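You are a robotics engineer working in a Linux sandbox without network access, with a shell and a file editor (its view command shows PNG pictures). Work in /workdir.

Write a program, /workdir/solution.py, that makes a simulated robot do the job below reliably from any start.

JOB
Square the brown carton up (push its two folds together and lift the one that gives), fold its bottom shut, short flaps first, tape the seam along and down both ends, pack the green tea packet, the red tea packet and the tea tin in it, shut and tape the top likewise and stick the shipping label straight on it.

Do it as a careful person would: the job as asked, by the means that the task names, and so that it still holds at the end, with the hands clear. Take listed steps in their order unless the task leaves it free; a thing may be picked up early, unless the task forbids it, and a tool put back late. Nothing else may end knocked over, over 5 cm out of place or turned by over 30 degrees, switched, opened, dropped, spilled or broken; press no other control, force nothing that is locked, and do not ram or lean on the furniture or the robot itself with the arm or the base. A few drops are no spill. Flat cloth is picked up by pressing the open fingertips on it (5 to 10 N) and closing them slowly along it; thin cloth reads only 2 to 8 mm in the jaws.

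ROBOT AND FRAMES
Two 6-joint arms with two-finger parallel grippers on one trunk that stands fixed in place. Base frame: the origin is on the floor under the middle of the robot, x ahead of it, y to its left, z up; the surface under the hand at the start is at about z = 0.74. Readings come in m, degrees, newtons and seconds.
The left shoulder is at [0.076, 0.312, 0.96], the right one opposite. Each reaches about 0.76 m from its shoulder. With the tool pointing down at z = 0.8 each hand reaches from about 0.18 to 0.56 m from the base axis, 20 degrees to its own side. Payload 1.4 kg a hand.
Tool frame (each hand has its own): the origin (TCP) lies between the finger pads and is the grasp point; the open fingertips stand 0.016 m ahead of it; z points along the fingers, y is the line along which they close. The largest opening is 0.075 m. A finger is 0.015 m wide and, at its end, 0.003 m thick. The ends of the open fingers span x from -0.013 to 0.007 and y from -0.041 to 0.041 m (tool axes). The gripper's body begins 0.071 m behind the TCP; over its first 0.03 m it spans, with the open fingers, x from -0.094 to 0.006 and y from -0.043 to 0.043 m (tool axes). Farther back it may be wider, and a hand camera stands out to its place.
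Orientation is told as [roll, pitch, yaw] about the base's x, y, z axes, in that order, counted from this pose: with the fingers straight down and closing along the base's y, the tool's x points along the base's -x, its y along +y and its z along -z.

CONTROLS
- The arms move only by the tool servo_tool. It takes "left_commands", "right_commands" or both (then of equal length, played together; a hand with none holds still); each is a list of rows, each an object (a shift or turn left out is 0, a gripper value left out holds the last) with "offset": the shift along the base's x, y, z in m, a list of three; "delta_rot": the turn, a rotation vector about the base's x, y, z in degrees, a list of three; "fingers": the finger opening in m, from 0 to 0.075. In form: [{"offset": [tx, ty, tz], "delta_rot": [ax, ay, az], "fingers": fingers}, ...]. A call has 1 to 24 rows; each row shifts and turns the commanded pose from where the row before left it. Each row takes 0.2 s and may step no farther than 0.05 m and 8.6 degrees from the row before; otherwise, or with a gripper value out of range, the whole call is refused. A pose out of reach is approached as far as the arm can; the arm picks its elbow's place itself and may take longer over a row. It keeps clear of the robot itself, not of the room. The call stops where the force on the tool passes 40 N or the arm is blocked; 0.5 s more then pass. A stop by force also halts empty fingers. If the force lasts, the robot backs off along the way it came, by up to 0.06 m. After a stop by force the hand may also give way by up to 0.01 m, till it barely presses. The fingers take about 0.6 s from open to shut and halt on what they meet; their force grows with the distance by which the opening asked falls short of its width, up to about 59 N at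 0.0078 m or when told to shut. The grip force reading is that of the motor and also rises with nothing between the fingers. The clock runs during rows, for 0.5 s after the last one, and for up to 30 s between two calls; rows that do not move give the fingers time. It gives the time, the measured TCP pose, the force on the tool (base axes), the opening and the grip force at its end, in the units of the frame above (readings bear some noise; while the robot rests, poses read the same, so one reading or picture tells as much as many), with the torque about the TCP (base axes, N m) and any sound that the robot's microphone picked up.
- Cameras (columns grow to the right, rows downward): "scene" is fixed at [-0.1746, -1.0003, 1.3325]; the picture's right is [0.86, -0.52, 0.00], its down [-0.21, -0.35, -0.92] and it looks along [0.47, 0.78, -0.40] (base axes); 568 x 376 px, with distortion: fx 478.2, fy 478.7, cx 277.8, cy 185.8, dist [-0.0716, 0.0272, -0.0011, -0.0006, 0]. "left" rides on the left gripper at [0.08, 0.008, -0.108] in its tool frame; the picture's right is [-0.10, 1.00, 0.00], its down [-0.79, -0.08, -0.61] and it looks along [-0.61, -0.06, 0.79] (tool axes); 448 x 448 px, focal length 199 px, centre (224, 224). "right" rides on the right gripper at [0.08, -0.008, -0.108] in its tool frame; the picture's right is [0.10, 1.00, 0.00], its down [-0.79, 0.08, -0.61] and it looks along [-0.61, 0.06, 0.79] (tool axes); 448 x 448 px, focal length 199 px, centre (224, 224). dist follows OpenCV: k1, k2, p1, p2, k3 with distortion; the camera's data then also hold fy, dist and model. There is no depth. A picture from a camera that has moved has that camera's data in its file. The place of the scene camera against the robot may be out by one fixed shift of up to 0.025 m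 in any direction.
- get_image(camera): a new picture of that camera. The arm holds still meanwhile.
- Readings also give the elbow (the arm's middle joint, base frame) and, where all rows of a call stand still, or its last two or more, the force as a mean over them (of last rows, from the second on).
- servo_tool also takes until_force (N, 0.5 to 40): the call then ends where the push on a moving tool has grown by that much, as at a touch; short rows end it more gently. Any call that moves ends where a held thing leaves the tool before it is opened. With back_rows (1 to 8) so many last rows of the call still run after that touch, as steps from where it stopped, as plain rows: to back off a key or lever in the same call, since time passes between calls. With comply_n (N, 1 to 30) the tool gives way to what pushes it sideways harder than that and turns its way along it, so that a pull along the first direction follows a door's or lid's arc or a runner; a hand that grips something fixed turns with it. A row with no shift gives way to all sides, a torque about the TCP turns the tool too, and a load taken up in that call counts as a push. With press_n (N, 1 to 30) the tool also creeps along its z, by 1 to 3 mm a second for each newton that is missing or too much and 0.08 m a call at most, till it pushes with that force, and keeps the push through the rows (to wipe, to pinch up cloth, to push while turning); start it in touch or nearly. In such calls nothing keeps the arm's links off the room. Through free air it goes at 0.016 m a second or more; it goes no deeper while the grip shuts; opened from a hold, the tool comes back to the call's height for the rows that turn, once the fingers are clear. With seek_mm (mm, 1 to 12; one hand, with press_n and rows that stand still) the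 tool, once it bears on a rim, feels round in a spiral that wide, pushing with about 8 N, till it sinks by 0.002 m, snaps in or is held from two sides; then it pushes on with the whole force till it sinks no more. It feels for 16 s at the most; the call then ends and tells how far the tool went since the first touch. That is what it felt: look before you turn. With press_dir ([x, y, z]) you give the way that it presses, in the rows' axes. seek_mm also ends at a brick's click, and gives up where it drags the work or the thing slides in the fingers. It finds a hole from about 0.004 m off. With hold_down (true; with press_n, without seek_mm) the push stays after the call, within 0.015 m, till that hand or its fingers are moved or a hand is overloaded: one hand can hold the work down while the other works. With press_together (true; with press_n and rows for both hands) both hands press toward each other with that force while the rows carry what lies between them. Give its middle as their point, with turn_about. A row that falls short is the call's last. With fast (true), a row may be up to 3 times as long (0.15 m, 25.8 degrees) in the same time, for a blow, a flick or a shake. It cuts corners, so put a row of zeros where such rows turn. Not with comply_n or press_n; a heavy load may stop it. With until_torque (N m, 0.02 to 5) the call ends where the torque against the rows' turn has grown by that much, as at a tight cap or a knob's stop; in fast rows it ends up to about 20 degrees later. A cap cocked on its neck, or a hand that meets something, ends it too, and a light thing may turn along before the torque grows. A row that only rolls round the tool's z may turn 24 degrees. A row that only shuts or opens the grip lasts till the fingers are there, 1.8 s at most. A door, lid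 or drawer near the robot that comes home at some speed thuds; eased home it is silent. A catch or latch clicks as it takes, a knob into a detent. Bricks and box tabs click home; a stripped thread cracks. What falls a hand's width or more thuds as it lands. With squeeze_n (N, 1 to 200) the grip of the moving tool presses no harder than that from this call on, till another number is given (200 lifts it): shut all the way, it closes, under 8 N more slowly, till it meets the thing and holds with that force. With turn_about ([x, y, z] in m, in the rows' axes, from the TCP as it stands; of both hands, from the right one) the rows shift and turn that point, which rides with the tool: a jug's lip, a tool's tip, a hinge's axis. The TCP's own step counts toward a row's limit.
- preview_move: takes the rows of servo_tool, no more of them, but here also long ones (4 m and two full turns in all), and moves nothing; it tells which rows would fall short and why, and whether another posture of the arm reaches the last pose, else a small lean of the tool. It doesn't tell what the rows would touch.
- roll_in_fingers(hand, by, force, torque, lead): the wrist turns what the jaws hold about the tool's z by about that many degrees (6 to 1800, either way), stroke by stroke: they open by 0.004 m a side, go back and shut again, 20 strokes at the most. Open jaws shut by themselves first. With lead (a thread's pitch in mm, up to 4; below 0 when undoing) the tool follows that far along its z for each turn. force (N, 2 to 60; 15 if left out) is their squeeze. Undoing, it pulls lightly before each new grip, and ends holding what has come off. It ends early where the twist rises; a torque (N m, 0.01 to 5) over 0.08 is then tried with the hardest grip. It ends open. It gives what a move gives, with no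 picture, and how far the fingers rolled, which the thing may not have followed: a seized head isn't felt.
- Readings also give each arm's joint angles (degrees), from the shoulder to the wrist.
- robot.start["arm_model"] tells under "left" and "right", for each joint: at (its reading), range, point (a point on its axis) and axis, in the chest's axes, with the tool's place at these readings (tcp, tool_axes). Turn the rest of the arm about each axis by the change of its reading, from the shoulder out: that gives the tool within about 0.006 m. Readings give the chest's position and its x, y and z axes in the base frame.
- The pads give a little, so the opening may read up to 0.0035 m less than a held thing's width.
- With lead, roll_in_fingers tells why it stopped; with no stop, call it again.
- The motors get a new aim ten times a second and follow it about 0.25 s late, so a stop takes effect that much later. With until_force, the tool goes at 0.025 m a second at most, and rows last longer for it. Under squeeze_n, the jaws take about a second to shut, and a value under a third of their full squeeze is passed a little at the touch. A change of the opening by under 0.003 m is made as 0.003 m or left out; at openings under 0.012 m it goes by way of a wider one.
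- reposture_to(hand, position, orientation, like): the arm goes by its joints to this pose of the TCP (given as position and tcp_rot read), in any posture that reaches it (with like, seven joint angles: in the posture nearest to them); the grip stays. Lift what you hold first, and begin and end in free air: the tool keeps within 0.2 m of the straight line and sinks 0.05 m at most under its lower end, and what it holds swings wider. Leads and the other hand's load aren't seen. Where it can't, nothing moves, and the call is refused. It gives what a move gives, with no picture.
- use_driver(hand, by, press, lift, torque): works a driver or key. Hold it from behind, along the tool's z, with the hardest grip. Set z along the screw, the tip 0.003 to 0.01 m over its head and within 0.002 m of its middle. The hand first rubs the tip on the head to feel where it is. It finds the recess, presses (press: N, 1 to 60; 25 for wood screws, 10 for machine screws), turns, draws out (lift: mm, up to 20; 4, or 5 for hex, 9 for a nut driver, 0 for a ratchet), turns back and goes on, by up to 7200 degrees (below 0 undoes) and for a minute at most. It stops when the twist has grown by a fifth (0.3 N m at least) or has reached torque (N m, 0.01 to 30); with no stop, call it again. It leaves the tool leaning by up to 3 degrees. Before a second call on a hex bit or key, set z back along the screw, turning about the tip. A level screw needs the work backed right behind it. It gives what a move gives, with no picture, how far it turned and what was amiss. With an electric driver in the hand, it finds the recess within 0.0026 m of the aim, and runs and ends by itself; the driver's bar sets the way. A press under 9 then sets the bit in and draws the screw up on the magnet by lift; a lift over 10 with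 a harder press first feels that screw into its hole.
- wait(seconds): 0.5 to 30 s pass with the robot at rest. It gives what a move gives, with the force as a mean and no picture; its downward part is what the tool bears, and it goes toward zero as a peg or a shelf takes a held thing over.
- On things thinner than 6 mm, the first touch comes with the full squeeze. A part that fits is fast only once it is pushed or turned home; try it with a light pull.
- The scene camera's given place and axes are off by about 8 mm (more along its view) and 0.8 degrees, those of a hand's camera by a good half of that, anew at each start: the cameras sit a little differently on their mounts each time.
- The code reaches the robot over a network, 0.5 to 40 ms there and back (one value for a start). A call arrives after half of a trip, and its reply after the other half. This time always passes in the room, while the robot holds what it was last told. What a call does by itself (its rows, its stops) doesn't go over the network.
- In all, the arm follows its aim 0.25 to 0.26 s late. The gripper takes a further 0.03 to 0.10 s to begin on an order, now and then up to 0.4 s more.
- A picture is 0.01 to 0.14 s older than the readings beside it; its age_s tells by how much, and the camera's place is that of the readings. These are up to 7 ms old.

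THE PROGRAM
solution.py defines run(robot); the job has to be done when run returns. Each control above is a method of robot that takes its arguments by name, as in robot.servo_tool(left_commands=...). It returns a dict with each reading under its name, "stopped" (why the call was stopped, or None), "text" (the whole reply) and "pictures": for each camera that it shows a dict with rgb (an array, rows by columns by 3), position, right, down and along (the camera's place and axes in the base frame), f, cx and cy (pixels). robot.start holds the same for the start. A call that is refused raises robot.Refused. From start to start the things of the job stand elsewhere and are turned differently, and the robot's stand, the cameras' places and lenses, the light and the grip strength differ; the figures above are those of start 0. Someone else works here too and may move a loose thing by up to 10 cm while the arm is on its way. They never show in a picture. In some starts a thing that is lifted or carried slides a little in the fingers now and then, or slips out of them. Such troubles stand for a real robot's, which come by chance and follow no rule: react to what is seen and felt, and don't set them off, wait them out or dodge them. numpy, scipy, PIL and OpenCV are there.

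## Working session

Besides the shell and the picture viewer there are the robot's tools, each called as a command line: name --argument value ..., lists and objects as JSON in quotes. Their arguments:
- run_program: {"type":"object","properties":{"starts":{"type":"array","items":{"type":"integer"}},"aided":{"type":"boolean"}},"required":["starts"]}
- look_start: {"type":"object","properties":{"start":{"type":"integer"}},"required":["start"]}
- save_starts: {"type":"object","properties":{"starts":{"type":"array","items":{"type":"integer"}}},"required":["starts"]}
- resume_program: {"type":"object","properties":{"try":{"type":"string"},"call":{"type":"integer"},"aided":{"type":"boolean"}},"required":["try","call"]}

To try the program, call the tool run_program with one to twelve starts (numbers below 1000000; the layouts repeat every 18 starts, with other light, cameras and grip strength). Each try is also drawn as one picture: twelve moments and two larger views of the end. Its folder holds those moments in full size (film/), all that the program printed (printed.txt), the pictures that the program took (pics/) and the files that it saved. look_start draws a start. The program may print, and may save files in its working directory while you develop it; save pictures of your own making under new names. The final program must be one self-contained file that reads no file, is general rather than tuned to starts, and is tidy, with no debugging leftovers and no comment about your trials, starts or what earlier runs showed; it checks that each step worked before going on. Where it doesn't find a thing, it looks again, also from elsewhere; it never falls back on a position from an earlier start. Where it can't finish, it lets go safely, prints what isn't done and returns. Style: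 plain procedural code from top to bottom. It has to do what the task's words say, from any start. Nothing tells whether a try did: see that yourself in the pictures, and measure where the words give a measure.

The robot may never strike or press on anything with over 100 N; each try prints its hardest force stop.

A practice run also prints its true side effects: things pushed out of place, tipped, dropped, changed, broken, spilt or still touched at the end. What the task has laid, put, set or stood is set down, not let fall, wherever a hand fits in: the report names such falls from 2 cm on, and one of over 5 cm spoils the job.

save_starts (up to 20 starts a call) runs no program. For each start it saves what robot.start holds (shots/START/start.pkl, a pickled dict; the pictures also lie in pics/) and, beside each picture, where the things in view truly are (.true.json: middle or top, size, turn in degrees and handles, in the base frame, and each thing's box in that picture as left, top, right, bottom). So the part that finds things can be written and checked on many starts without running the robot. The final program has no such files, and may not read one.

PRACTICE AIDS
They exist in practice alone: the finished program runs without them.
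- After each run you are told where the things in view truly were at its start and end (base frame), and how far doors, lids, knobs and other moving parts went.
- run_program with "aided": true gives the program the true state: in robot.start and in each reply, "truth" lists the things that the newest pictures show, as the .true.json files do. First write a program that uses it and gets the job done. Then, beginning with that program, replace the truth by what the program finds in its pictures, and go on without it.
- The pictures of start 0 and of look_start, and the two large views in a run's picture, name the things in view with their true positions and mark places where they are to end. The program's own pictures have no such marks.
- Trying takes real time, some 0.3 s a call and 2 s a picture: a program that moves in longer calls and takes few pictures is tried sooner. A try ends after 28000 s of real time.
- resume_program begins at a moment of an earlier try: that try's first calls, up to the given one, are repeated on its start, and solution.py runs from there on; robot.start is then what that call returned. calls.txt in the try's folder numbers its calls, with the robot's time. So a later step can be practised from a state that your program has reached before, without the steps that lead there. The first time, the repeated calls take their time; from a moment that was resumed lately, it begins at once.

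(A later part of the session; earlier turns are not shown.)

```bash
cd /workdir && ls && wc -l src/*.py && cat src/4_motion.py
```

```text
dev
pics
runs
shots
solution.py
src
start0
  213 src/1_base.py
  106 src/2_things.py
  310 src/3_vision.py
  311 src/4_motion.py
  167 src/5_survey.py
  186 src/6_square.py
  123 src/7_fold.py
   29 src/9_run.py
 1445 total
# ---------------------------------------------------------------- moving

def send(paths, openings, options):
    """Makes one call out of the first rows of joint angles. Gives how many of them it got through."""
    paths = {hand: np.vstack([S.sent[hand], path[:24]]) for hand, path in paths.items()}
    parts, commands = 1, {}
    for hand, path in paths.items():
        _, tcp, axes = arm(hand, path, NOMINAL)
        length = np.maximum(np.linalg.norm(np.diff(tcp, axis=0), axis=1) / 0.045, np.linalg.norm(turn_between(axes[:-1], axes[1:]), axis=1) / 8)
        parts = np.maximum(parts, np.ceil(length).astype(int))
    times = np.concatenate([k + np.linspace(0, 1, count + 1)[1:] for k, count in enumerate(parts)])[:24]
    for hand, path in paths.items():
        rows = np.array([np.interp(np.r_[0, times], np.arange(len(path)), column) for column in path.T]).T
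        _, tcp, axes = arm(hand, rows, NOMINAL)
        commands[hand + "_commands"] = [{"offset": shift.tolist(), "delta_rot": twist.tolist()}
                                        for shift, twist in zip(np.diff(tcp, axis=0), turn_between(axes[:-1], axes[1:]))]
        for row, time in zip(commands[hand + "_commands"], times):
            opening = openings[hand][int(np.ceil(time)) - 1]
            if opening is not None:
                row["fingers"] = S.opening[hand] = float(opening)
        S.sent[hand] = rows[-1]
    S.reply = S.robot.servo_tool(**commands, **options)
    S.heard += str(S.reply.get("heard") or "")
    if S.reply["stopped"]:
        S.sent.update({hand: read_joints(hand) for hand in paths})
        row = re.search(r"row (\d+)", S.reply["stopped"])
        times = np.r_[0, times][:int(row[1]) if row else 1]
    return int(times[-1])


def play(paths, openings, **options):
    """Sends the arms along rows of joint angles. Gives why they were stopped, or None."""
    rows = {hand: [] for hand in paths}
    for hand, path in paths.items():
        for joints in path:
            S.trend[hand] = np.clip(S.trend[hand] + (joints - S.joints[hand]) / 0.8, -1, 1)
            S.joints[hand] = joints
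            rows[hand].append(joints + FRICTION_LAG * S.trend[hand])
    done, stopped = 0, None
    while done < len(path) and not stopped:
        done += send({hand: rows[hand][done:] for hand in paths}, {hand: openings[hand][done:] for hand in paths}, options)
        stopped = S.reply["stopped"]
        if stopped and "held thing" in stopped and not S.carried:
            stopped = None  # the fingers only came off the carton
    if stopped:
        for hand in paths:
            resume_from_reading(hand)
    for hand, name in S.carried.items():
        point, axes = where(hand)
        S.things[name] = np.r_[point, Rotation.from_matrix(axes).as_euler("xyz", degrees=True)]
    return stopped


def resume_from_reading(hand):
    S.sent[hand] = S.joints[hand] = read_joints(hand)
    S.bias[hand], S.trend[hand], S.aim[hand] = np.zeros(6), np.zeros(6), Aim(*where(hand))


def loaded(hand, joints, forces):
    """The joint angles to ask for so that the working point bears with these forces."""
    points = tool_at(hand, joints[:, None] + 0.01 * np.eye(7, 6))[0]
    torques = np.einsum("njk,nk->nj", (points[:, :6] - points[:, 6:]) / np.radians(0.01), forces)
    return joints + np.degrees(torques / STIFFNESS)


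def move(*moments, step=0.025, stoppable=False, **options):
    """Leads the hands in straight lines through the aims of the moments.

    A moment is a dict with an aim for each moving hand and, where that changes, the carton's state."""
    legs = {hand: [S.aim[hand]] + [moment[hand] for moment in moments] for hand in SIDES if hand in moments[0]}
    counts = 1
    for leg in legs.values():
        counts = np.maximum(counts, [int(max(np.linalg.norm(b.point - a.point) / step, np.linalg.norm(b.force - a.force) / 3,
                                             np.linalg.norm(turn_between(a.axes, b.axes)) / min(7, 400 * step)) + 0.99)
                                     for a, b in zip(leg, leg[1:])])
    rows, openings = {}, {}
    for hand, leg in legs.items():
        points, axes, forces, openings[hand] = [], [], [], []
        for a, b, count in zip(leg, leg[1:], counts):
            share = np.linspace(0, 1, count + 1)[1:, None]
            points.append(a.point + share * (b.point - a.point))
            axes.append(turn(share * turn_between(a.axes, b.axes)) @ a.axes)
            forces.append(a.force + share * (b.force - a.force))
            openings[hand] += [b.opening] * count
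        joints, spare = joints_for(hand, np.vstack(points), np.vstack(axes))
        if spare.min() < -2:
            raise Trouble(f"the {hand} hand cannot reach")
        rows[hand] = np.clip(loaded(hand, joints, np.vstack(forces)) + S.bias[hand], LOWEST - 5 * np.eye(6)[2], HIGHEST)
    S.aim.update({hand: leg[-1]._replace(opening=None) for hand, leg in legs.items()})
    S.push.update({hand: leg[-1].force for hand, leg in legs.items()})
    stopped = play(rows, openings, **options)
    if "carton" in moments[-1]:
        S.things["carton"] = moments[-1]["carton"].copy()
    if stopped and not stoppable:
        raise Trouble(f"the arm was stopped: {stopped}")
    return stopped


def use(hand, point=FINGERTIP, frame=EYE):
    """Makes another point and other axes of the tool the ones that aims refer to."""
    old_point, old_frame = S.tool[hand]
    axes = S.aim[hand].axes @ old_frame.T
    S.aim[hand] = S.aim[hand]._replace(point=S.aim[hand].point + axes @ (point - old_point), axes=axes @ frame)
    S.tool[hand] = point, frame


def shifted(hand, shift, force=0 * Z, opening=None):
    return Aim(S.aim[hand].point + shift, S.aim[hand].axes, force, opening)


def withdraw(hands, length):
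    """Draws hands back along their fingers, and toward the robot where they would not reach."""
    moment = {}
    for hand in hands:
        point, axes = S.aim[hand][:2]
        ends = point - length * axes @ S.tool[hand][1][2] + np.linspace(0, 0.6, 7)[:, None] * length * unit((FEET[hand] - point) * [1, 1, 0])
        moment[hand] = Aim(ends[np.argmax(np.minimum(joints_for(hand, ends, np.array([axes] * 7))[1], 3))], axes)
    move(moment)


def trim(hands, gain=0.8, bearing=None):
    """Corrects for how far the hands are off their aims, but not in a direction where they bear."""
    for hand in hands:
        point, axes = S.aim[hand][:2]
        if bearing is not None:
            point = point + bearing * ((where(hand)[0] - point) @ bearing)
        S.bias[hand] = np.clip(S.bias[hand] + gain * (joints_for(hand, point, axes)[0] - read_joints(hand)), -6, 6)


def settle(*hands):
    """Brings hands that are in free air onto their aims."""
    for _ in range(3):
        if all(np.linalg.norm(where(hand)[0] - S.aim[hand].point) < 0.0015 for hand in hands):
            break
        trim(hands)
        move({hand: S.aim[hand] for hand in hands})


def grip(hand, opening, **options):
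    """Opens or shuts the fingers and gives the gap that they reach."""
    play({hand: [S.joints[hand]] * 4}, {hand: [opening] * 4}, **options)
    return S.reply[hand + "_finger_gap"]


def wait(seconds):
    S.reply = S.robot.wait(seconds=seconds)


def room(without=()):
    """What the arms keep clear of: the table, what stands behind the work, and the things."""
    lean = turn(20 * Y)
    back = Solid(np.array([S.far, 0, TABLE]) + 0.5 * lean[:, 0], lean, (0.5, 2, 2))
    return [box((0, -2, 0), (2, 2, TABLE)), back] + S.unknown + ROBOT_BODY[1:] + all_solids(list(without) + list(S.carried.values()))


def freedom(hand, joints, solids, opening=None):
    """How far an arm at these joint angles is from the solids and from the other arm."""
    balls = arm_balls(hand, joints, opening)
    plinth = clearance(balls[..., :-11, :], ROBOT_BODY[:1]).min(-1)
    return np.minimum(np.minimum(clearance(balls, solids).min(-1), plinth), ball_gap(balls, arm_balls(OTHER[hand], read_joints(OTHER[hand]))))


def route(hand, goal, opening):
    """A short smooth way in joint angles that keeps clear of everything, or None."""
    start, solids, random = read_joints(hand), room(), np.random.default_rng(0)
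    opening = max(opening or 0, S.opening[hand])
    share = np.linspace(0, 1, 33)[:, None]
    blend = np.hstack([(1 - share) ** 3, 3 * share * (1 - share) ** 2, 3 * share ** 2 * (1 - share), share ** 3])
    ends = freedom(hand, np.array([start, goal]), solids, opening) - 0.004
    needed = np.minimum(0.03, np.minimum(ends[0] + 0.2 * share[:, 0] ** 1.5, ends[1] + 0.2 * (1 - share[:, 0]) ** 1.5))
    controls = np.linspace(start, goal, 4)[None]
    for attempt in range(30):
        ways = blend @ controls
        lack = np.maximum(needed - freedom(hand, ways, solids, opening), 0).sum(1)
        lack += np.maximum(np.maximum(LOWEST - ways, ways - HIGHEST).max((1, 2)) - 2, 0) / 100
        best = np.argmin(lack * 1e4 + np.linalg.norm(np.diff(ways, axis=1), axis=2).sum(1))
        if lack[best] == 0:
            return ways[best]
        controls = controls[best] + random.normal(size=(24, 4, 6)) * [[0], [1], [1], [0]] * random.uniform(0, 25, (24, 1, 1))
        controls[0] = np.linalg.lstsq(blend, ways[best], rcond=None)[0]
    return None


def travel(moment, speed=7):
    """Takes the hands through free air to their aims, one after the other."""
    aims = {hand: moment[hand] for hand in SIDES if hand in moment}
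    waiting = dict(aims)
    for hand in list(aims) * 3:
        if hand not in waiting:
            continue
        goal, spare = joints_for(hand, *aims[hand][:2])
        if spare < -2:
            raise Trouble(f"the {hand} hand cannot reach")
        way = route(hand, goal, aims[hand].opening)
        if way is None:
            park(OTHER[hand])
            if OTHER[hand] in aims:
                waiting[OTHER[hand]] = aims[OTHER[hand]]
            continue
        follow(hand, way, aims[hand].opening, speed)
        del waiting[hand]
    if waiting:
        raise Trouble("no free way for the arm")


def follow(hand, way, opening=None, speed=7):
    length = np.r_[0, np.cumsum(np.abs(np.diff(way, axis=0)).max(1) + 1e-6)]
    marks = length[-1] * (1 - np.cos(np.linspace(0, np.pi, int(1.3 * length[-1] / speed) + 3)[1:])) / 2
    rows = np.array([np.interp(marks, length, column) for column in way.T]).T
    S.bias[hand], S.aim[hand] = np.zeros(6), Aim(*tool_at(hand, way[-1]))
    stopped = play({hand: rows}, {hand: [opening] * len(rows)})
    if stopped:
        raise Trouble(f"the arm was stopped: {stopped}")


def park(hand):
    """Draws an arm back to its own side."""
    way = route(hand, np.array([SIDES[hand] * 15, -25, 105, 60, 90, 0]), None)
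    if way is None:
        raise Trouble("no free way for the arm")
    follow(hand, way)


def adapt(moments, leeway, tools=None, without=()):
    """Turns the hands about their fingertips as little as reach and room ask for, through all moments.

    `leeway` gives for each hand the turns (in its axes) that cost 1 each. Gives the cost and the tools."""
    tools = {hand: (FINGERTIP, EYE) for hand in leeway} | (tools or {})
    solids = room(["carton", *without]) + ROBOT_BODY[:1]
    cartons = [solids_of("carton", moment.get("carton")) for moment in moments]
    columns = np.cumsum([0] + [len(turns) for turns in leeway.values()])

    def tool_for(hand, shares):
        twist = np.broadcast_to(EYE, (len(shares), 3, 3))
        for share, vector in zip(shares.T, leeway[hand]):
            twist = turn(-share[:, None] * vector) @ twist
        return FINGERTIP + twist @ (tools[hand][0] - FINGERTIP), twist @ tools[hand][1]

    def cost(trials):
        total, balls = (trials ** 2).sum(1), {}
        for hand, first, last in zip(leeway, columns, columns[1:]):
            point, frame = tool_for(hand, trials[:, first:last])
            opening = S.opening[hand]
            for k, moment in enumerate(moments):
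                if hand in moment:
                    opening = opening if moment[hand].opening is None else moment[hand].opening
                    axes = moment[hand].axes @ np.swapaxes(frame, 1, 2)
                    joints, spare = solve(hand, moment[hand].point - apply(axes, point), axes)
                    balls[hand, k] = arm_balls(hand, joints, opening)
                    gap = clearance(balls[hand, k][:, TIP_BALLS:len(hand_balls(0))], cartons[k] + solids).min(1)
                    gap = np.minimum(gap, clearance(balls[hand, k][:, -11:], cartons[k] + solids[:-1]).min(1) - 0.01)
                    gap = np.minimum(gap, clearance(balls[hand, k][:, 2:TIP_BALLS], solids[1:]).min(1) + 0.006)
                    if (OTHER[hand], k) in balls:
                        gap = np.minimum(gap, ball_gap(balls[hand, k], balls[OTHER[hand], k]) + 0.002)
                    total += (np.maximum(8 - spare, 0) / 2) ** 2 + (np.maximum(0.008 - gap, 0) / 0.003) ** 2
        return total

    random, best = np.random.default_rng(0), np.zeros((1, columns[-1]))
    for scale in (1, 1, 0.7, 0.5, 0.35, 0.25, 0.15, 0.1):
        if cost(best[:1])[0] < 0.3:
            break
        spread = scale * random.normal(size=(120, columns[-1])) * (random.random((120, columns[-1])) < 0.7)
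        trials = np.vstack([best, best[random.integers(len(best), size=120)] + spread])
        best = trials[np.argsort(cost(trials))[:5]]
    return cost(best[:1])[0], {hand: tuple(part[0] for part in tool_for(hand, best[:1, first:last]))
                               for hand, first, last in zip(leeway, columns, columns[1:])}


def turn_hands(moments, leeway, tools=None):
    for hand, tool in adapt(moments, leeway, tools)[1].items():
        use(hand, *tool)


def viewpoint(hand, target, distance, near=None):
    """Joint angles near the given ones from which a hand's camera sees the target from above."""
    random, near = np.random.default_rng(0), read_joints(hand) if near is None else near
    tilt, toward, roll, stretch = random.uniform([0, -180, -180, 0.75], [65, 180, 180, 1.25], (12000, 4)).T
    axes = pointing(tilt, toward, roll) @ turn(7 * Y)
    joints, spare = solve(hand, target - apply(axes, S.mount[hand][0] + (distance * stretch)[:, None] * unit(Z - 0.12 * X)), axes)
    cost = (((joints - near) / [30, 40, 40, 40, 40, 50]) ** 2).sum(1) + (tilt / 40) ** 4 + ((stretch - 1) / 0.15) ** 2 + 1000 * (spare < 5)
    best = np.argsort(cost)[:150]
    cost = cost[best] + 1000 * np.maximum(0.04 - freedom(hand, joints[best], room()), 0)
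    return joints[best[cost.argmin()]]


def glance(hand, target, distance, near=None):
    """Takes a hand's camera to where it sees the target, and a picture."""
    travel({hand: Aim(*tool_at(hand, viewpoint(hand, target, distance, near)))})
    wait(0.5)
    return snap(hand)


def back_off():
    """Takes the hands out of touch: first against the way they pushed, then up."""
    for step in ("sideways", "up"):
        paths = {}
        for hand in SIDES:
            resume_from_reading(hand)
            if step == "sideways":
                ways = [-0.015 * unit(S.push[hand] * [1, 1, 0] + 1e-6 * Z)]
            else:
                ways = [0.05 * unit(Z * rise - reading(hand)[1][:, 2]) for rise in (0.2, 1, 5)]
            if freedom(hand, S.joints[hand], room()) < 0.03 and (step == "up" or S.push[hand][:2].any()):
                joints, spare = joints_for(hand, S.aim[hand].point + ways, np.array([S.aim[hand].axes] * len(ways)))
                best = np.argmax(freedom(hand, joints, room()) + np.minimum(spare, 0))
                paths[hand] = np.linspace(S.joints[hand], np.clip(joints[best], LOWEST, HIGHEST), 6)[1:]
        if paths:
            play(paths, {hand: [None] * 5 for hand in paths})
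    for hand in SIDES:
        resume_from_reading(hand)
        S.push[hand] = 0 * Z
```

```bash
cd /workdir && cat src/6_square.py src/7_fold.py src/9_run.py
```

```text
# ---------------------------------------------------------------- squaring the carton up

ANY_WAY = [15 * X, 15 * Y, 30 * Z]  # the leeway of a hand that works with its shut fingertips


def carton_axes():
    along = swing(X, Y, S.things["carton"][YAW])
    return S.things["carton"][:3].copy(), along, np.cross(along, Z)


def placed(point, yaw, roll=None):
    """The carton's state when it stands at another place."""
    state = S.things["carton"].copy()
    state[[0, 1, ROLL, YAW]] = point[0], point[1], state[ROLL] if roll is None else roll, yaw
    return resting("carton", state)


def lying(walls, slide=0):
    """The state of the carton on its side at another angle of the walls, its lowest wall slid along."""
    state, along = S.things["carton"].copy(), carton_axes()[1]
    state[:3] += WIDTH / 2 * (swing(-along, Z, walls) - swing(-along, Z, state[WALLS])) + slide * along
    state[WALLS] = walls
    return resting("carton", state)


def drag_flat(goal):
    """Slides the flat carton under the fingertips of both hands to a place, square to the robot."""
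    def pressing(state, rise, force):
        along = swing(X, Y, state[YAW])
        return {hand: Aim(np.r_[state[:2], TABLE + 0.012 + rise] + side * 0.08 * along, leaning(along, -side * 20, 12, side * 15), force, 0)
                for hand, side in SIDES.items()} | dict(carton=state)

    def plan():
        start, end = S.things["carton"].copy(), placed(goal, 90)
        return [pressing(start, 0.07, 0 * Z), pressing(start, 0.01, 0 * Z), pressing(start, 0, -5 * Z),
                pressing(end, 0, 2 * unit(end - start)[:3] * [1, 1, 0] - 5 * Z), pressing(end, 0, -4 * Z), pressing(end, 0.06, 0 * Z)]

    _, near, down, slide, rest, away = approach(plan, dict.fromkeys(SIDES, ANY_WAY))
    move(near)
    settle(*SIDES)
    move(down, slide, step=0.01)
    trim(SIDES, 0.8, Z)
    move(rest)
    move(away)


def stopping(walls, push, slide=0, lift=0):
    """The left fingertips stop the carton at its left fold. Also gives its right fold and the push there."""
    state, along = lying(walls, slide), carton_axes()[1]
    half = WIDTH / 2 * swing(-along, Z, walls) - LENGTH / 2 * along
    foot = (state[:3] - half + 0.003 * along) * [1, 1, 0] + (TABLE + 0.002 + lift) * Z
    force = push * unit(half) if lift else 0.7 * push * (unit(half) @ along) * along - 5 * Z
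    left = Aim(foot, leaning(along, np.interp(walls, [82, 87], [-26, -42]), 8, 20), force, 0)
    return dict(left=left, carton=state), state[:3] + half + lift / 2 * Z, -push * unit(half)


def push_at(walls):
    return np.interp(walls, [10, 15, 22, 30, 45, 60, 82], [24, 19, 15, 13, 11, 9, 7])


def squeezing(walls, push, drop):
    """The shut right fingertips reach below the right fold and push it toward the left one."""
    (moment, fold, force), along = stopping(walls, push), carton_axes()[1]
    lean, drop = walls / 3, drop + 0.0001 * walls
    tip = fold - drop * Z + (drop * np.tan(np.radians(lean - 8)) - 0.003 - CARD * walls / 90) * along
    return dict(moment, right=Aim(tip, leaning(along, lean, 8, -15), force, 0))


def cradling(walls, push, slide=0, lift=0):
    """The right fold lies in the open right jaws: one finger is beside it, the other on the upper wall."""
    (moment, fold, force), along = stopping(walls, push, slide, lift), carton_axes()[1]
    axes = leaning(along, 18, 10, -8)
    drop = 0.07 * axes[2, 1] - CARD
    tip = fold - drop * Z + (drop * np.tan(np.radians(min(18, 90 - walls))) - CARD) * along
    return dict(moment, right=Aim(tip + 0.035 * axes[:, 1], axes, force, 0.07))


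def beside_folds(moment):
    """The moments in which the hands come down beside the two folds."""
    left, right, along = moment["left"], moment["right"], carton_axes()[1]
    return [dict(left=Aim(left.point + 0.005 * along + rise * Z, left.axes, down * Z, 0),
                 right=right._replace(point=right.point - 0.012 * along - rise * right.axes[:, 2] + 0.004 * Z * (right.opening > 0)))
            for rise, down in ((0.07, 0), (0.014, 0), (0, -6))]


def come_down(plan, leeway):
    """Sets the hands beside the folds. The carton will slide up to the left one, so it is noted there."""
    _, near, down, *_ = approach(plan, leeway)
    move(near)
    settle(*SIDES)
    move(down, step=0.005)
    trim(["right"])
    along = carton_axes()[1]
    S.things["carton"][:3] += along * (0.005 + (where("left")[0] - down["left"].point) @ along)
    return plan()[3:]


def break_open():
    """Pushes the two folds together and lifts the right one, so that the carton stays a little open."""
    walls = S.things["carton"][WALLS] if S.things["carton"][WALLS] > 5 else 2
    drop = min(WIDTH * np.sin(np.radians(walls)) + 0.001, 0.015)
    stages = [(2 + push / 7, push) for push in (4, 10, 16, 21, 26, 27)] if walls == 2 else [(walls, 4), (walls, 10)]
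    stages += [(angle, push_at(angle)) for angle in (10, 15, 22, 30, 45, 60, 72, 82) if angle > walls]
    for moment in come_down(lambda: beside_folds(squeezing(walls, 0, drop)) + [squeezing(*stage, drop) for stage in stages],
                            {"left": [6 * X, 12 * Y, 15 * Z], "right": [20 * Y, 30 * Z]}):
        move(moment, step=0.01, stoppable=True)
        reached, along = moment["carton"][WALLS], carton_axes()[1]
        if abs((where("right")[0] - moment["right"].point) @ along) > 0.035:
            break
        trim(["right"], 0.7, along if reached < 25 else swing(-along, Z, reached))
    move(*[dict(right=squeezing(angle, 0, 0.02)["right"], carton=lying(angle)) for angle in (70, 55, 40, 25, 15) if angle < reached],
         dict(right=squeezing(min(reached, 15), -3, drop)["right"], carton=lying(min(reached, 15))), step=0.015)
    move(dict(left=shifted("left", 0.008 * Y + 0.004 * Z), right=shifted("right", -0.025 * Y)))
    withdraw(SIDES, 0.07)


def crease():
    """Raises the walls beyond square and holds them there, so that they spring back to square."""
    def raise_walls(*moments):
        for moment in moments:
            move(moment, step=0.012)
            trim(["right"], 0.7, swing(-along, Z, moment["carton"][WALLS]))

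    def bearing_down(angle, press):
        moment = cradling(angle, 0)
        return dict(right=moment["right"]._replace(force=along - press * Z), carton=moment["carton"])

    walls = S.things["carton"][WALLS]
    angles = [angle for angle in (22, 30, 45, 60, 72, 82) if angle > walls]
    leeway = {"left": ANY_WAY, "right": [20 * Y]}
    moments = come_down(lambda: beside_folds(cradling(walls, 0)) + [cradling(walls, 3)] + [cradling(angle, push_at(angle)) for angle in angles], leeway)
    along = carton_axes()[1]
    raise_walls(*moments)
    slide = min(S.left_end - 0.11 - S.aim["left"].point[1], 0)
    for share in (0, 0, 0.25, 0.5, 0.75, 1):
        moment = cradling(82 + 5 * share ** 2, 6, share * slide, 0.01)
        if share == 0.5:
            turn_hands([cradling(angle, 6, slide, 0.01) for angle in (87, 100)], leeway)
        raise_walls(moment)
        trim(["left"], 0.8, along)
    raise_walls(*[cradling(angle, 6, slide * (angle == 93), 0.008) for angle in (93, 99)][:1])
    raise_walls(cradling(99, 6, 0, 0.008))
    move(bearing_down(101, 18))
    move(dict(left=shifted("left", 0.01 * along + 0.003 * Z)))
    withdraw(["left"], 0.05)
    park("left")
    move(*[bearing_down(*stage) for stage in ((112, 15), (124, 13), (135, 13))], step=0.008)
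    wait(25)
    wait(25)
    S.bias["right"] *= 0.5
    move(*[bearing_down(angle, 3) for angle in (125, 115, 105, 92)], step=0.008)
    move(dict(right=shifted("right", 0.025 * Z - 0.015 * along), carton=lying(90)))
    park("right")
    wait(8)


def look_at_walls():
    look("carton", [lying(angle) for angle in range(2, 125, 8)])


def open_a_little():
    look_at_walls()
    goal = np.array([min(S.spot[0], max(0.42, S.near + 0.045)), S.right_end + 0.023 + (LENGTH + WIDTH) / 2, 0])
    for _ in range(3):
        miss = np.abs(S.things["carton"][[0, 1, YAW]] - [*goal[:2], 90])
        if S.things["carton"][WALLS] > 12 or np.all(miss < [0.025, 0.008, 4]):
            break
        drag_flat(goal)
        look("carton")
    if S.things["carton"][WALLS] < 15:
        break_open()
        look_at_walls()
    if S.things["carton"][WALLS] < 15:
        raise Trouble("the carton stays flat")


def square_up():
    if S.attempt:
        open_a_little()
    if S.things["carton"][WALLS] < 86:
        crease()
        look_at_walls()
    if abs(S.things["carton"][WALLS] - 90) > 4 + 2 * S.attempt:
        raise Trouble("the carton is not square")


# ---------------------------------------------------------------- turning and folding the carton

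def pinching(state, hold, gap, push, lean, rise=0):
    """The shut fingertips of both hands are at the same point of the two short walls."""
    axes, moment = axes_of(state), dict(carton=state)
    for hand, side in SIDES.items():
        point = state[:3] + axes @ (hold + side * np.array([LENGTH / 2 + CARD + gap, -0.003, 0])) + rise * Z
        moment[hand] = Aim(point, turn(lean * axes[:, 0]) @ pointing(90, state[YAW] - 90 - side * 35, 0), -side * push * axes[:, 0], 0)
    return moment


def carrying(goal, hold, push):
    """The moments of taking the carton to a new state. Held off its middle, it swings a quarter turn."""
    start = S.things["carton"].copy()
    goal = np.r_[goal[:WALLS], start[WALLS:]]
    shares = np.linspace(0, 1, 7)[1:]
    states = [resting("carton", start + share * (goal - start)) for share in shares]
    first, last = (state[:3] + axes_of(state) @ hold for state in (start, goal))
    swings = goal[ROLL] != start[ROLL]
    top = np.r_[last[:2], max(state[2] + (axes_of(state) @ hold)[2] for state in states) + (0.015 if swings else 0.003)]
    moments = [pinching(start, hold, 0.05, 0, 45, 0.1), pinching(start, hold, 0.018, 0, 35), pinching(start, hold, 0, push, 35)]
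    for share, state in zip(shares, states):
        state[:3] = first + share * (top - first) - axes_of(state) @ hold
        moments.append(pinching(state, hold, 0, push, 35 + 35 * swings * share))
    lean = 35 + 35 * swings
    return moments + [pinching(goal, hold, 0, push, lean), pinching(goal, hold, 0.025, 0, lean), pinching(goal, hold, 0.055, 0, 45, 0.08)]


def carry(goal, hold, push):
    _, beside, pinch, *way, down, loose, away = approach(lambda: carrying(goal, hold, push), dict.fromkeys(SIDES, ANY_WAY))
    move(beside)
    settle(*SIDES)
    move(pinch, step=0.008)
    move(*way, step=0.01)
    trim(SIDES, 0.7, axes_of(goal)[:, 0])
    move(down, step=0.006)
    move(loose, step=0.008)
    move(away)


def turn_over(roll, place):
    """Tumbles the carton away from the robot, quarter by quarter, till it has this roll."""
    for _ in range(5):
        state = S.things["carton"]
        latest = np.ceil(state[ROLL] / 90) * 90
        look("carton", [placed(state, state[YAW], angle) for angle in (latest, latest - 90)])
        state, across = S.things["carton"], carton_axes()[2]
        if state[ROLL] == roll:
            return
        hold = -0.035 * across if state[ROLL] % 180 else -0.05 * across - 0.011 * Z
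        carry(placed(place, 89, state[ROLL] + 90), hold @ axes_of(state), 5)
    raise Trouble("the carton does not turn over")


def upper_flaps():
    return BOTTOM if S.things["carton"][ROLL] == 180 else TOP


def folding(long, angle, reach, gap=0, push=0):
    """Each hand's shut fingertips are on one of a pair of upper flaps."""
    centre, along, across = carton_axes()
    moment = dict(carton=S.things["carton"].copy())
    moment["carton"][upper_flaps()[:2] if long else upper_flaps()[2:]] = angle
    for hand, side in SIDES.items():
        if long:
            out, hinge = -side * across, LONG_HINGE * Z - side * (WIDTH / 2 * across - 0.003 * along)
            axes = turn(-25 * along) @ pointing(50, heading(-side * along), -side * 30)
        else:
            out, hinge = side * along, SHORT_HINGE * Z + side * LENGTH / 2 * along
            axes = turn(-20 * along) @ pointing(32, heading(-side * along), -side * 10)
        normal = swing(out, Z, angle)
        moment[hand] = Aim(centre + hinge + reach * swing(Z, -out, angle) + (0.0045 + gap) * normal, axes, -push * normal, 0)
    return moment


def fold_short_flaps():
    """Folds the short flaps on into the carton and holds them, so that they spring back to level."""
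    deepest, seconds = (140, 20) if S.things["carton"][ROLL] == 180 else (128, 30)

    def plan():
        return ([folding(False, 0, 0.075, 0.05), folding(False, 0, 0.055, 0.015)]
                + [folding(False, angle, 0.055 - angle / 14000, push=2) for angle in (0, 30, 60, 90, 115, deepest)]
                + [folding(False, angle, 0.045) for angle in (115, 90, 70)] + [folding(False, 60, 0.05, 0.02), folding(False, 0, 0.11, 0.02)])

    _, beside, *rest = approach(plan, dict.fromkeys(SIDES, ANY_WAY))
    move(beside)
    settle(*SIDES)
    for moments in (rest[:4], rest[4:6], rest[5:6]):
        move(*moments, step=0.012)
        trim(SIDES, 0.6)
    wait(seconds)
    move(*rest[6:], step=0.012)
    flaps = upper_flaps()[2:]
    S.things["carton"][flaps] = 80
    look("carton", flaps=flaps)
    if S.things["carton"][flaps].min() < 65:
        raise Trouble("a short flap stands up again")


def fold_long_flaps():
    """Folds the long flaps down and holds them, so that they spring back only half way."""
    def plan():
        return ([folding(True, 0, 0.11, 0.03), folding(True, 0, 0.06, 0.015)]
                + [folding(True, angle, np.interp(angle, [50, 90], [0.06, 0.052]), push=min(1.5 + angle / 10, 6))
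                   for angle in (0, 12, 24, 36, 48, 60, 72, 84, 91)]
                + [folding(True, angle, 0.055, push=2) for angle in (70, 50, 30)] + [folding(True, 20, 0.055, 0.02), folding(True, 0, 0.11, 0.03)])

    _, beside, *rest = approach(plan, dict.fromkeys(SIDES, ANY_WAY))
    move(beside)
    settle(*SIDES)
    for moment in rest[:9]:
        move(moment, step=0.012)
        trim(SIDES, 0.6)
    wait(15)
    S.bias = {hand: 0.3 * bias for hand, bias in S.bias.items()}
    move(*rest[9:], step=0.012)
    flaps = upper_flaps()[:2]
    S.things["carton"][flaps] = 53
    look("carton", flaps=flaps)
    if S.things["carton"][flaps].min() < 42:
        raise Trouble("a long flap stands up again")


# ---------------------------------------------------------------- the job

STEPS = [("find the things", survey),
         ("push the carton's folds together", open_a_little),
         ("square the carton up", square_up),
         ("turn its bottom up", lambda: turn_over(180, S.spot)),
         ("fold the short bottom flaps", fold_short_flaps),
         ("fold the long bottom flaps", fold_long_flaps),
         ]


def do(name, step):
    """Tries a step up to three times. Tells whether it worked."""
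    for S.attempt in range(3):
        try:
            step()
            return True
        except (Trouble, S.robot.Refused) as trouble:
            print(f"Could not {name}: {trouble}.")
            back_off()
    return False


def run(robot):
    begin(robot)
    for k, (name, step) in enumerate(STEPS):
        if not do(name, step):
            print("Not done:", "; ".join(name for name, _ in STEPS[k:]))
            break
```

```bash
cd /workdir && cat src/1_base.py src/2_things.py
```

```text
"""Sets a flat carton up, tapes its bottom, packs the tea, tapes its top and labels it.

Lengths are in m, angles in degrees, forces in N, places in the base frame. The things are
found by fitting their edges to the pictures, and the same fit calibrates the arms and the
cameras. The carton's own axes are `along` (its length, to the left), `across` (its width,
away from the robot) and up.
"""
import re
from collections import namedtuple
from functools import lru_cache
from types import SimpleNamespace

import cv2
import numpy as np
from scipy.spatial.transform import Rotation

X, Y, Z = EYE = np.eye(3)
TABLE = 0.74
SIDES = {"left": 1, "right": -1}
OTHER = {"left": "right", "right": "left"}
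OPEN = 0.075

S = SimpleNamespace()  # all that is known of the robot and the room

Solid = namedtuple("Solid", "centre axes half colour round", defaults=(None, False))
Aim = namedtuple("Aim", "point axes force opening", defaults=(0 * Z, None))


class Trouble(Exception):
    """A step did not work."""


# ---------------------------------------------------------------- geometry

def unit(vector):
    return vector / np.linalg.norm(vector, axis=-1, keepdims=True)


def turn(vector):
    """The matrices of rotation vectors."""
    vector = np.radians(vector)
    angle = np.linalg.norm(vector, axis=-1)[..., None, None] / np.pi
    skew = np.cross(EYE, vector[..., None, :])
    return EYE + np.sinc(angle) * skew + np.sinc(angle / 2) ** 2 / 2 * skew @ skew


def turn_between(start, end):
    """The rotation vectors that take one set of axes to another."""
    return Rotation.from_matrix(end @ np.swapaxes(start, -1, -2)).as_rotvec(degrees=True)


def apply(axes, vector):
    return (axes @ np.asarray(vector)[..., None])[..., 0]


def swing(first, second, angle):
    """The direction that lies `angle` from `first`, toward `second`."""
    return np.cos(np.radians(angle)) * first + np.sin(np.radians(angle)) * second


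def heading(vector):
    return np.degrees(np.arctan2(vector[..., 1], vector[..., 0]))


def wrap(angle, period=360):
    return (angle + period / 2) % period - period / 2


def pointing(tilt, toward, roll):
    """Tool axes whose fingers lean from straight down toward a heading."""
    return turn(np.multiply.outer(toward, Z)) @ turn(np.multiply.outer(180 - tilt, Y)) @ turn(np.multiply.outer(roll, Z))


def leaning(along, sideways, ahead, twist):
    """Tool axes that point down and close along a direction, then lean toward it, lean ahead and twist."""
    return turn((heading(along) - 90 + twist) * Z) @ turn((180 - ahead) * Y) @ turn(-sideways * X)


def box(low, high, colour=None):
    low, high = np.array(low, float), np.array(high, float)
    return Solid((low + high) / 2, EYE, tuple((high - low) / 2), colour)


def corners(solids):
    signs = np.array([(x, y, z) for x in (-1, 1) for y in (-1, 1) for z in (-1, 1)])
    return np.vstack([s.centre + (signs * s.half) @ s.axes.T for s in solids])


def clearance(balls, solids):
    """How far each ball (x, y, z, radius) is from the nearest solid."""
    least = np.full(balls.shape[:-1], 1.0)
    for s in solids:
        beyond = np.abs((balls[..., :3] - s.centre) @ s.axes) - s.half
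        if s.round:
            beyond[..., 0] = np.linalg.norm(beyond[..., :2] + s.half[0], axis=-1) - s.half[0]
            beyond[..., 1] = -1
        least = np.minimum(least, np.linalg.norm(np.maximum(beyond, 0), axis=-1) + np.minimum(beyond.max(-1), 0))
    return least - balls[..., 3]


def ball_gap(first, second):
    apart = np.linalg.norm(first[..., :, None, :3] - second[..., None, :, :3], axis=-1)
    return (apart - first[..., :, None, 3] - second[..., None, :, 3]).min((-1, -2))


# ---------------------------------------------------------------- the arms

FEET = {"left": np.array([0.06, 0.3, 0.96]), "right": np.array([0.06, -0.3, 0.96])}
SHOULDER, UPPER_ARM, FOREARM, WRIST, HAND, CRANK, ELBOW_BEND = 0.02, 0.264, 0.2523, 0.074, 0.1663, 0.044, 13.77
LOWEST = np.array([-148, -88, 25, -88, 2, -118])
HIGHEST = np.array([173, 118, 175, 88, 178, 118])
STIFFNESS = np.array([300, 330, 200, 20, 13, 9])  # N m per radian
FRICTION_LAG = np.array([0.05, 0.15, 0.15, 0.6, 0.7, 0.7])
FINGERTIP = np.array([-0.002, 0, 0.016])

# The calibration holds for each arm the errors of its joints (6), of its foot's place (3) and
# lean (2) and of its camera's place (3) and turn (3); then those of the scene camera (3 + 3).
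SLOTS = {"left": slice(0, 17), "right": slice(17, 34), "scene": slice(34, 40)}
ARM_DOUBT = [1, 1.2, 1.2, 2.5, 2.5, 2.5] + [0.004] * 3 + [0.4] * 2 + [0.006] * 3 + [0.3] * 3
CALIBRATION_DOUBT = np.array(ARM_DOUBT * 2 + [0.012] * 3 + [0.6] * 3)
NOMINAL = np.zeros(17)


def arm(hand, joints, errors=None):
    """The shoulder, elbow, forearm end and wrist, the TCP and the tool axes at joint readings."""
    errors = S.calibration[SLOTS[hand]] if errors is None else errors
    yaw, lift, elbow, pitch, side, roll = np.moveaxis(joints + errors[:6], -1, 0)[..., None]
    lean = turn([errors[9], errors[10], 0])
    out, left, up = swing(X, Y, yaw) @ lean.T, swing(Y, -X, yaw) @ lean.T, lean[:, 2]
    pitch = lift + elbow + pitch
    points = [FEET[hand] + errors[6:9] + SHOULDER * out]
    for length, angle in ((UPPER_ARM, lift), (FOREARM, lift + elbow - ELBOW_BEND), (WRIST, pitch)):
        points.append(points[-1] + length * swing(up, out, angle))
    x, y, z = swing(out, -up, pitch), swing(swing(up, out, pitch), left, side), swing(-left, swing(up, out, pitch), side)
    x, y = swing(x, y, roll), swing(y, -x, roll)
    return points, points[-1] + HAND * z + CRANK * x, np.stack([x, y, z], -1)


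def solve(hand, tcp, axes, errors=None):
    """The joint readings for tool poses, and the degrees left to the nearest joint limit."""
    errors = S.calibration[SLOTS[hand]] if errors is None else errors
    lean = turn([errors[9], errors[10], 0])
    x, z = axes[..., 0] @ lean, axes[..., 2] @ lean
    wrist = (tcp - FEET[hand] - errors[6:9]) @ lean - HAND * z - CRANK * x
    yaw = heading(wrist)
    out, left = swing(X, Y, yaw[..., None]), swing(Y, -X, yaw[..., None])
    pitch = np.arctan2((z * out).sum(-1), z[..., 2]) % (2 * np.pi)
    reach = (wrist * out).sum(-1) - SHOULDER - WRIST * np.sin(pitch)
    rise = wrist[..., 2] - WRIST * np.cos(pitch)
    stretch = (reach ** 2 + rise ** 2 - UPPER_ARM ** 2 - FOREARM ** 2) / (2 * UPPER_ARM * FOREARM)
    bend = np.arccos(np.clip(stretch, -1, 1))
    lift = np.degrees(np.arctan2(reach, rise) - np.arctan2(FOREARM * np.sin(bend), UPPER_ARM + FOREARM * np.cos(bend)))
    elbow, pitch = np.degrees(bend) + ELBOW_BEND, np.degrees(pitch)
    unrolled = swing(out, -Z, pitch[..., None])
    roll = np.degrees(np.arctan2((np.cross(unrolled, x) * z).sum(-1), (unrolled * x).sum(-1)))
    side = np.degrees(np.arccos(np.clip(-(z * left).sum(-1), -1, 1)))
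    joints = np.stack([yaw, lift, elbow, pitch - lift - elbow, side, roll], -1) - errors[:6]
    spare = np.minimum(joints - LOWEST, HIGHEST - joints).min(-1) - 100 * np.maximum(stretch - 1, 0)
    return joints, spare


def tool_at(hand, joints):
    """The working point and axes: those of the fingertips, or of what the hand carries."""
    _, tcp, axes = arm(hand, joints)
    point, frame = S.tool[hand]
    return tcp + axes @ point, axes @ frame


def joints_for(hand, points, axes):
    point, frame = S.tool[hand]
    return solve(hand, points - axes @ frame.T @ point, axes @ frame.T)


def reading(hand):
    axes = Rotation.from_euler("xyz", S.reply[hand + "_tcp_rot"], degrees=True).as_matrix() * [-1, 1, -1]
    return np.array(S.reply[hand + "_position"]), axes


def read_joints(hand):
    return solve(hand, *reading(hand), NOMINAL)[0]


def where(hand):
    return tool_at(hand, read_joints(hand))


TIP_BALLS = 6  # the first balls of a hand are the ends of its fingers


def hand_balls(opening):
    finger = [(-0.002, 0.002, 0.010, 0.006), (-0.006, 0.003, -0.003, 0.010), (-0.013, 0.005, -0.022, 0.014),
              (-0.004, 0.009, -0.052, 0.015), (-0.035, 0.009, -0.055, 0.015)]
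    balls = [(x, side * (opening / 2 + y), z, radius) for x, y, z, radius in finger for side in (-1, 1)]
    balls += [(x, y, -0.087, 0.02) for x in (-0.075, -0.044, -0.013) for y in (-0.025, 0.025)]
    balls += [(-0.044, 0, z, 0.035) for z in (-0.12, -0.155, -0.19)]
    balls += [(x, 0, -0.115, radius) for x, radius in ((0.015, 0.012), (0.05, 0.012), (0.086, 0.019))]
    return np.array(balls)


def arm_balls(hand, joints, opening=None):
    """Balls that cover the hand, the arm and what the hand carries."""
    points, tcp, axes = arm(hand, joints)
    local = np.vstack([hand_balls(S.opening[hand] if opening is None else opening), S.load[hand]])
    centres = [tcp[..., None, :] + local[:, :3] @ np.swapaxes(axes, -1, -2)]
    radii = list(local[:, 3])
    for start, end, count, radius in zip(points, points[1:], (4, 5, 2), (0.045, 0.042, 0.04)):
        share = np.linspace(0, 1, count + 1)[1:, None]
        centres.append(start[..., None, :] + share * (end - start)[..., None, :])
        radii += [radius] * count
    centres = np.concatenate(centres, -2)
    return np.concatenate([centres, np.broadcast_to(radii, centres.shape[:-1])[..., None]], -1)


# ---------------------------------------------------------------- the things

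# A thing's state begins with its place and its roll, pitch and yaw. The carton's goes on with
# the angle between its walls and with the angles of its flaps (0 is open, 90 is shut).
ROLL, YAW, WALLS = 3, 5, 6
BOTTOM, TOP = np.arange(7, 11), np.arange(11, 15)  # two long flaps, then two short ones
LENGTH, WIDTH, LONG_HINGE, SHORT_HINGE, FLAP, CARD = 0.21, 0.15, 0.0505, 0.047, 0.075, 0.0033
BOARD_TOP = TABLE + 0.008
GUN_HEIGHT = BOARD_TOP + 0.029
ITEMS = ("green tea packet", "red tea packet", "tea tin")


def disc(x, y, low, high, radius, colour):
    return Solid(np.array([x, y, (low + high) / 2]), EYE, (radius, radius, (high - low) / 2), colour, True)


SHAPES = {
    "green tea packet": [box((-0.0475, -0.026, 0), (0.0475, 0.026, 0.04), "green")],
    "red tea packet": [box((-0.0475, -0.026, 0), (0.0475, 0.026, 0.04), "red")],
    "tea tin": [disc(0, 0, 0, 0.041, 0.025, "yellow")],
    "feeder": [box((-0.023, -0.059, 0), (0.084, 0.059, 0.0735), "black"), box((-0.057, -0.038, 0.0735), (0.057, 0.038, 0.0755), "white")],
    "label": [box((-0.057, -0.038, -0.0005), (0.057, 0.038, 0.0005), "white")],
    "tea board": [box((-0.165, -0.11, 0), (0.165, 0.11, 0.008), "card")],
    "gun board": [box((-0.165, -0.1, 0), (0.165, 0.1, 0.008), "card")],
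    "tape gun": [box((-0.29, 0.0255, -0.019), (-0.166, 0.0465, 0.0155), "red"),  # the handle; the roller is the origin
                 disc(-0.1055, 0.0608, -0.022, 0.0245, 0.0536, "tape"),
                 disc(-0.1055, 0.0608, 0.021, 0.0259, 0.0368, "red"),
                 disc(0, 0, -0.024, 0.025, 0.012, None)],
}
ROBOT_BODY = [box((-0.07, -0.4, 0.76), (0.17, 0.4, 0.83)), box((-0.06, -0.03, 0.83), (0, 0.03, 1.5))]


def carton_plates(state):
    """Each wall followed by its bottom and top flap: front, back, left, right."""
    short, outward = swing(-X, Y, state[WALLS]), swing(Y, X, state[WALLS])
    walls = [(-WIDTH / 2 * short, X, -Y, LENGTH, LONG_HINGE), (WIDTH / 2 * short, X, Y, LENGTH, LONG_HINGE),
             (LENGTH / 2 * X, short, outward, WIDTH, SHORT_HINGE), (-LENGTH / 2 * X, short, -outward, WIDTH, SHORT_HINGE)]
    plates = []
    for (middle, along, out, length, hinge), bottom, top in zip(walls, state[BOTTOM], state[TOP]):
        middle = middle + CARD / 2 * out
        plates.append(Solid(middle, np.array([along, out, Z]).T, (length / 2, CARD / 2, hinge), "card"))
        for up, angle in ((-Z, bottom), (Z, top)):
            reach = swing(up, -out, angle)
            plates.append(Solid(middle + hinge * up + FLAP / 2 * reach, np.array([along, swing(out, up, angle), reach]).T,
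                                (length / 2 - 0.003, CARD / 2, FLAP / 2), "card"))
    return plates


def axes_of(state):
    return turn(state[YAW] * Z) @ turn(state[4] * Y) @ turn(state[ROLL] * X)


def solids_of(name, state=None):
    state = S.things[name] if state is None else state
    axes = axes_of(state)
    shape = carton_plates(state) if name == "carton" else SHAPES[name]
    return [s._replace(centre=state[:3] + axes @ s.centre, axes=axes @ s.axes) for s in shape]


def resting(name, state):
    """The state raised or lowered till the thing stands on the table."""
    state = state.copy()
    state[2] += TABLE - corners(solids_of(name, state))[:, 2].min()
    return state


def all_solids(without=()):
    return [s for name in S.things if name not in without for s in solids_of(name)]


@lru_cache(None)
def rim(half, is_round):
    """Points on the edges of a box or a disc, each with the edge's direction."""
    if is_round:
        angles = np.linspace(0, 360, int(half[0] * 700), endpoint=False)[:, None]
        return np.vstack([np.hstack([half[0] * swing(X, Y, angles) + up * half[2] * Z, swing(Y, -X, angles)]) for up in (-1, 1)])
    rows = []
    for axis in range(3):
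        count = int(half[axis] / 0.005)
        for first, second in ((-1, -1), (-1, 1), (1, -1), (1, 1)):
            rows += [np.r_[np.roll([(2 * k + 1) / count - 1, first, second], axis) * half, EYE[axis]] for k in range(count)]
    return np.array(rows)


def outline(solids):
    rims = [rim(s.half, s.round) for s in solids]
    return (np.vstack([s.centre + r[:, :3] @ s.axes.T for s, r in zip(solids, rims)]),
            np.vstack([r[:, 3:] @ s.axes.T for s, r in zip(solids, rims)]))


def hidden(eye, points, solids):
    """Which points lie behind or in one of the solids."""
    covered = np.zeros(len(points), bool)
    for s in solids:
        start, ray, half = (eye - s.centre) @ s.axes, (points - eye) @ s.axes + 1e-12, np.array(s.half) - 0.0004
        first, second = (-half - start) / ray, (half - start) / ray
        enter, leave = np.minimum(first, second), np.maximum(first, second)
        if s.round:
            square = (ray[:, :2] ** 2).sum(1)
            nearest = -ray[:, :2] @ start[:2] / square
            chord = np.sqrt(np.maximum(nearest ** 2 - (start[:2] @ start[:2] - half[0] ** 2) / square, 0))
            enter[:, 0], leave[:, 0] = nearest - chord, nearest + chord
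        covered |= enter.max(1) < np.minimum(leave.min(1), 1)
    return covered
```

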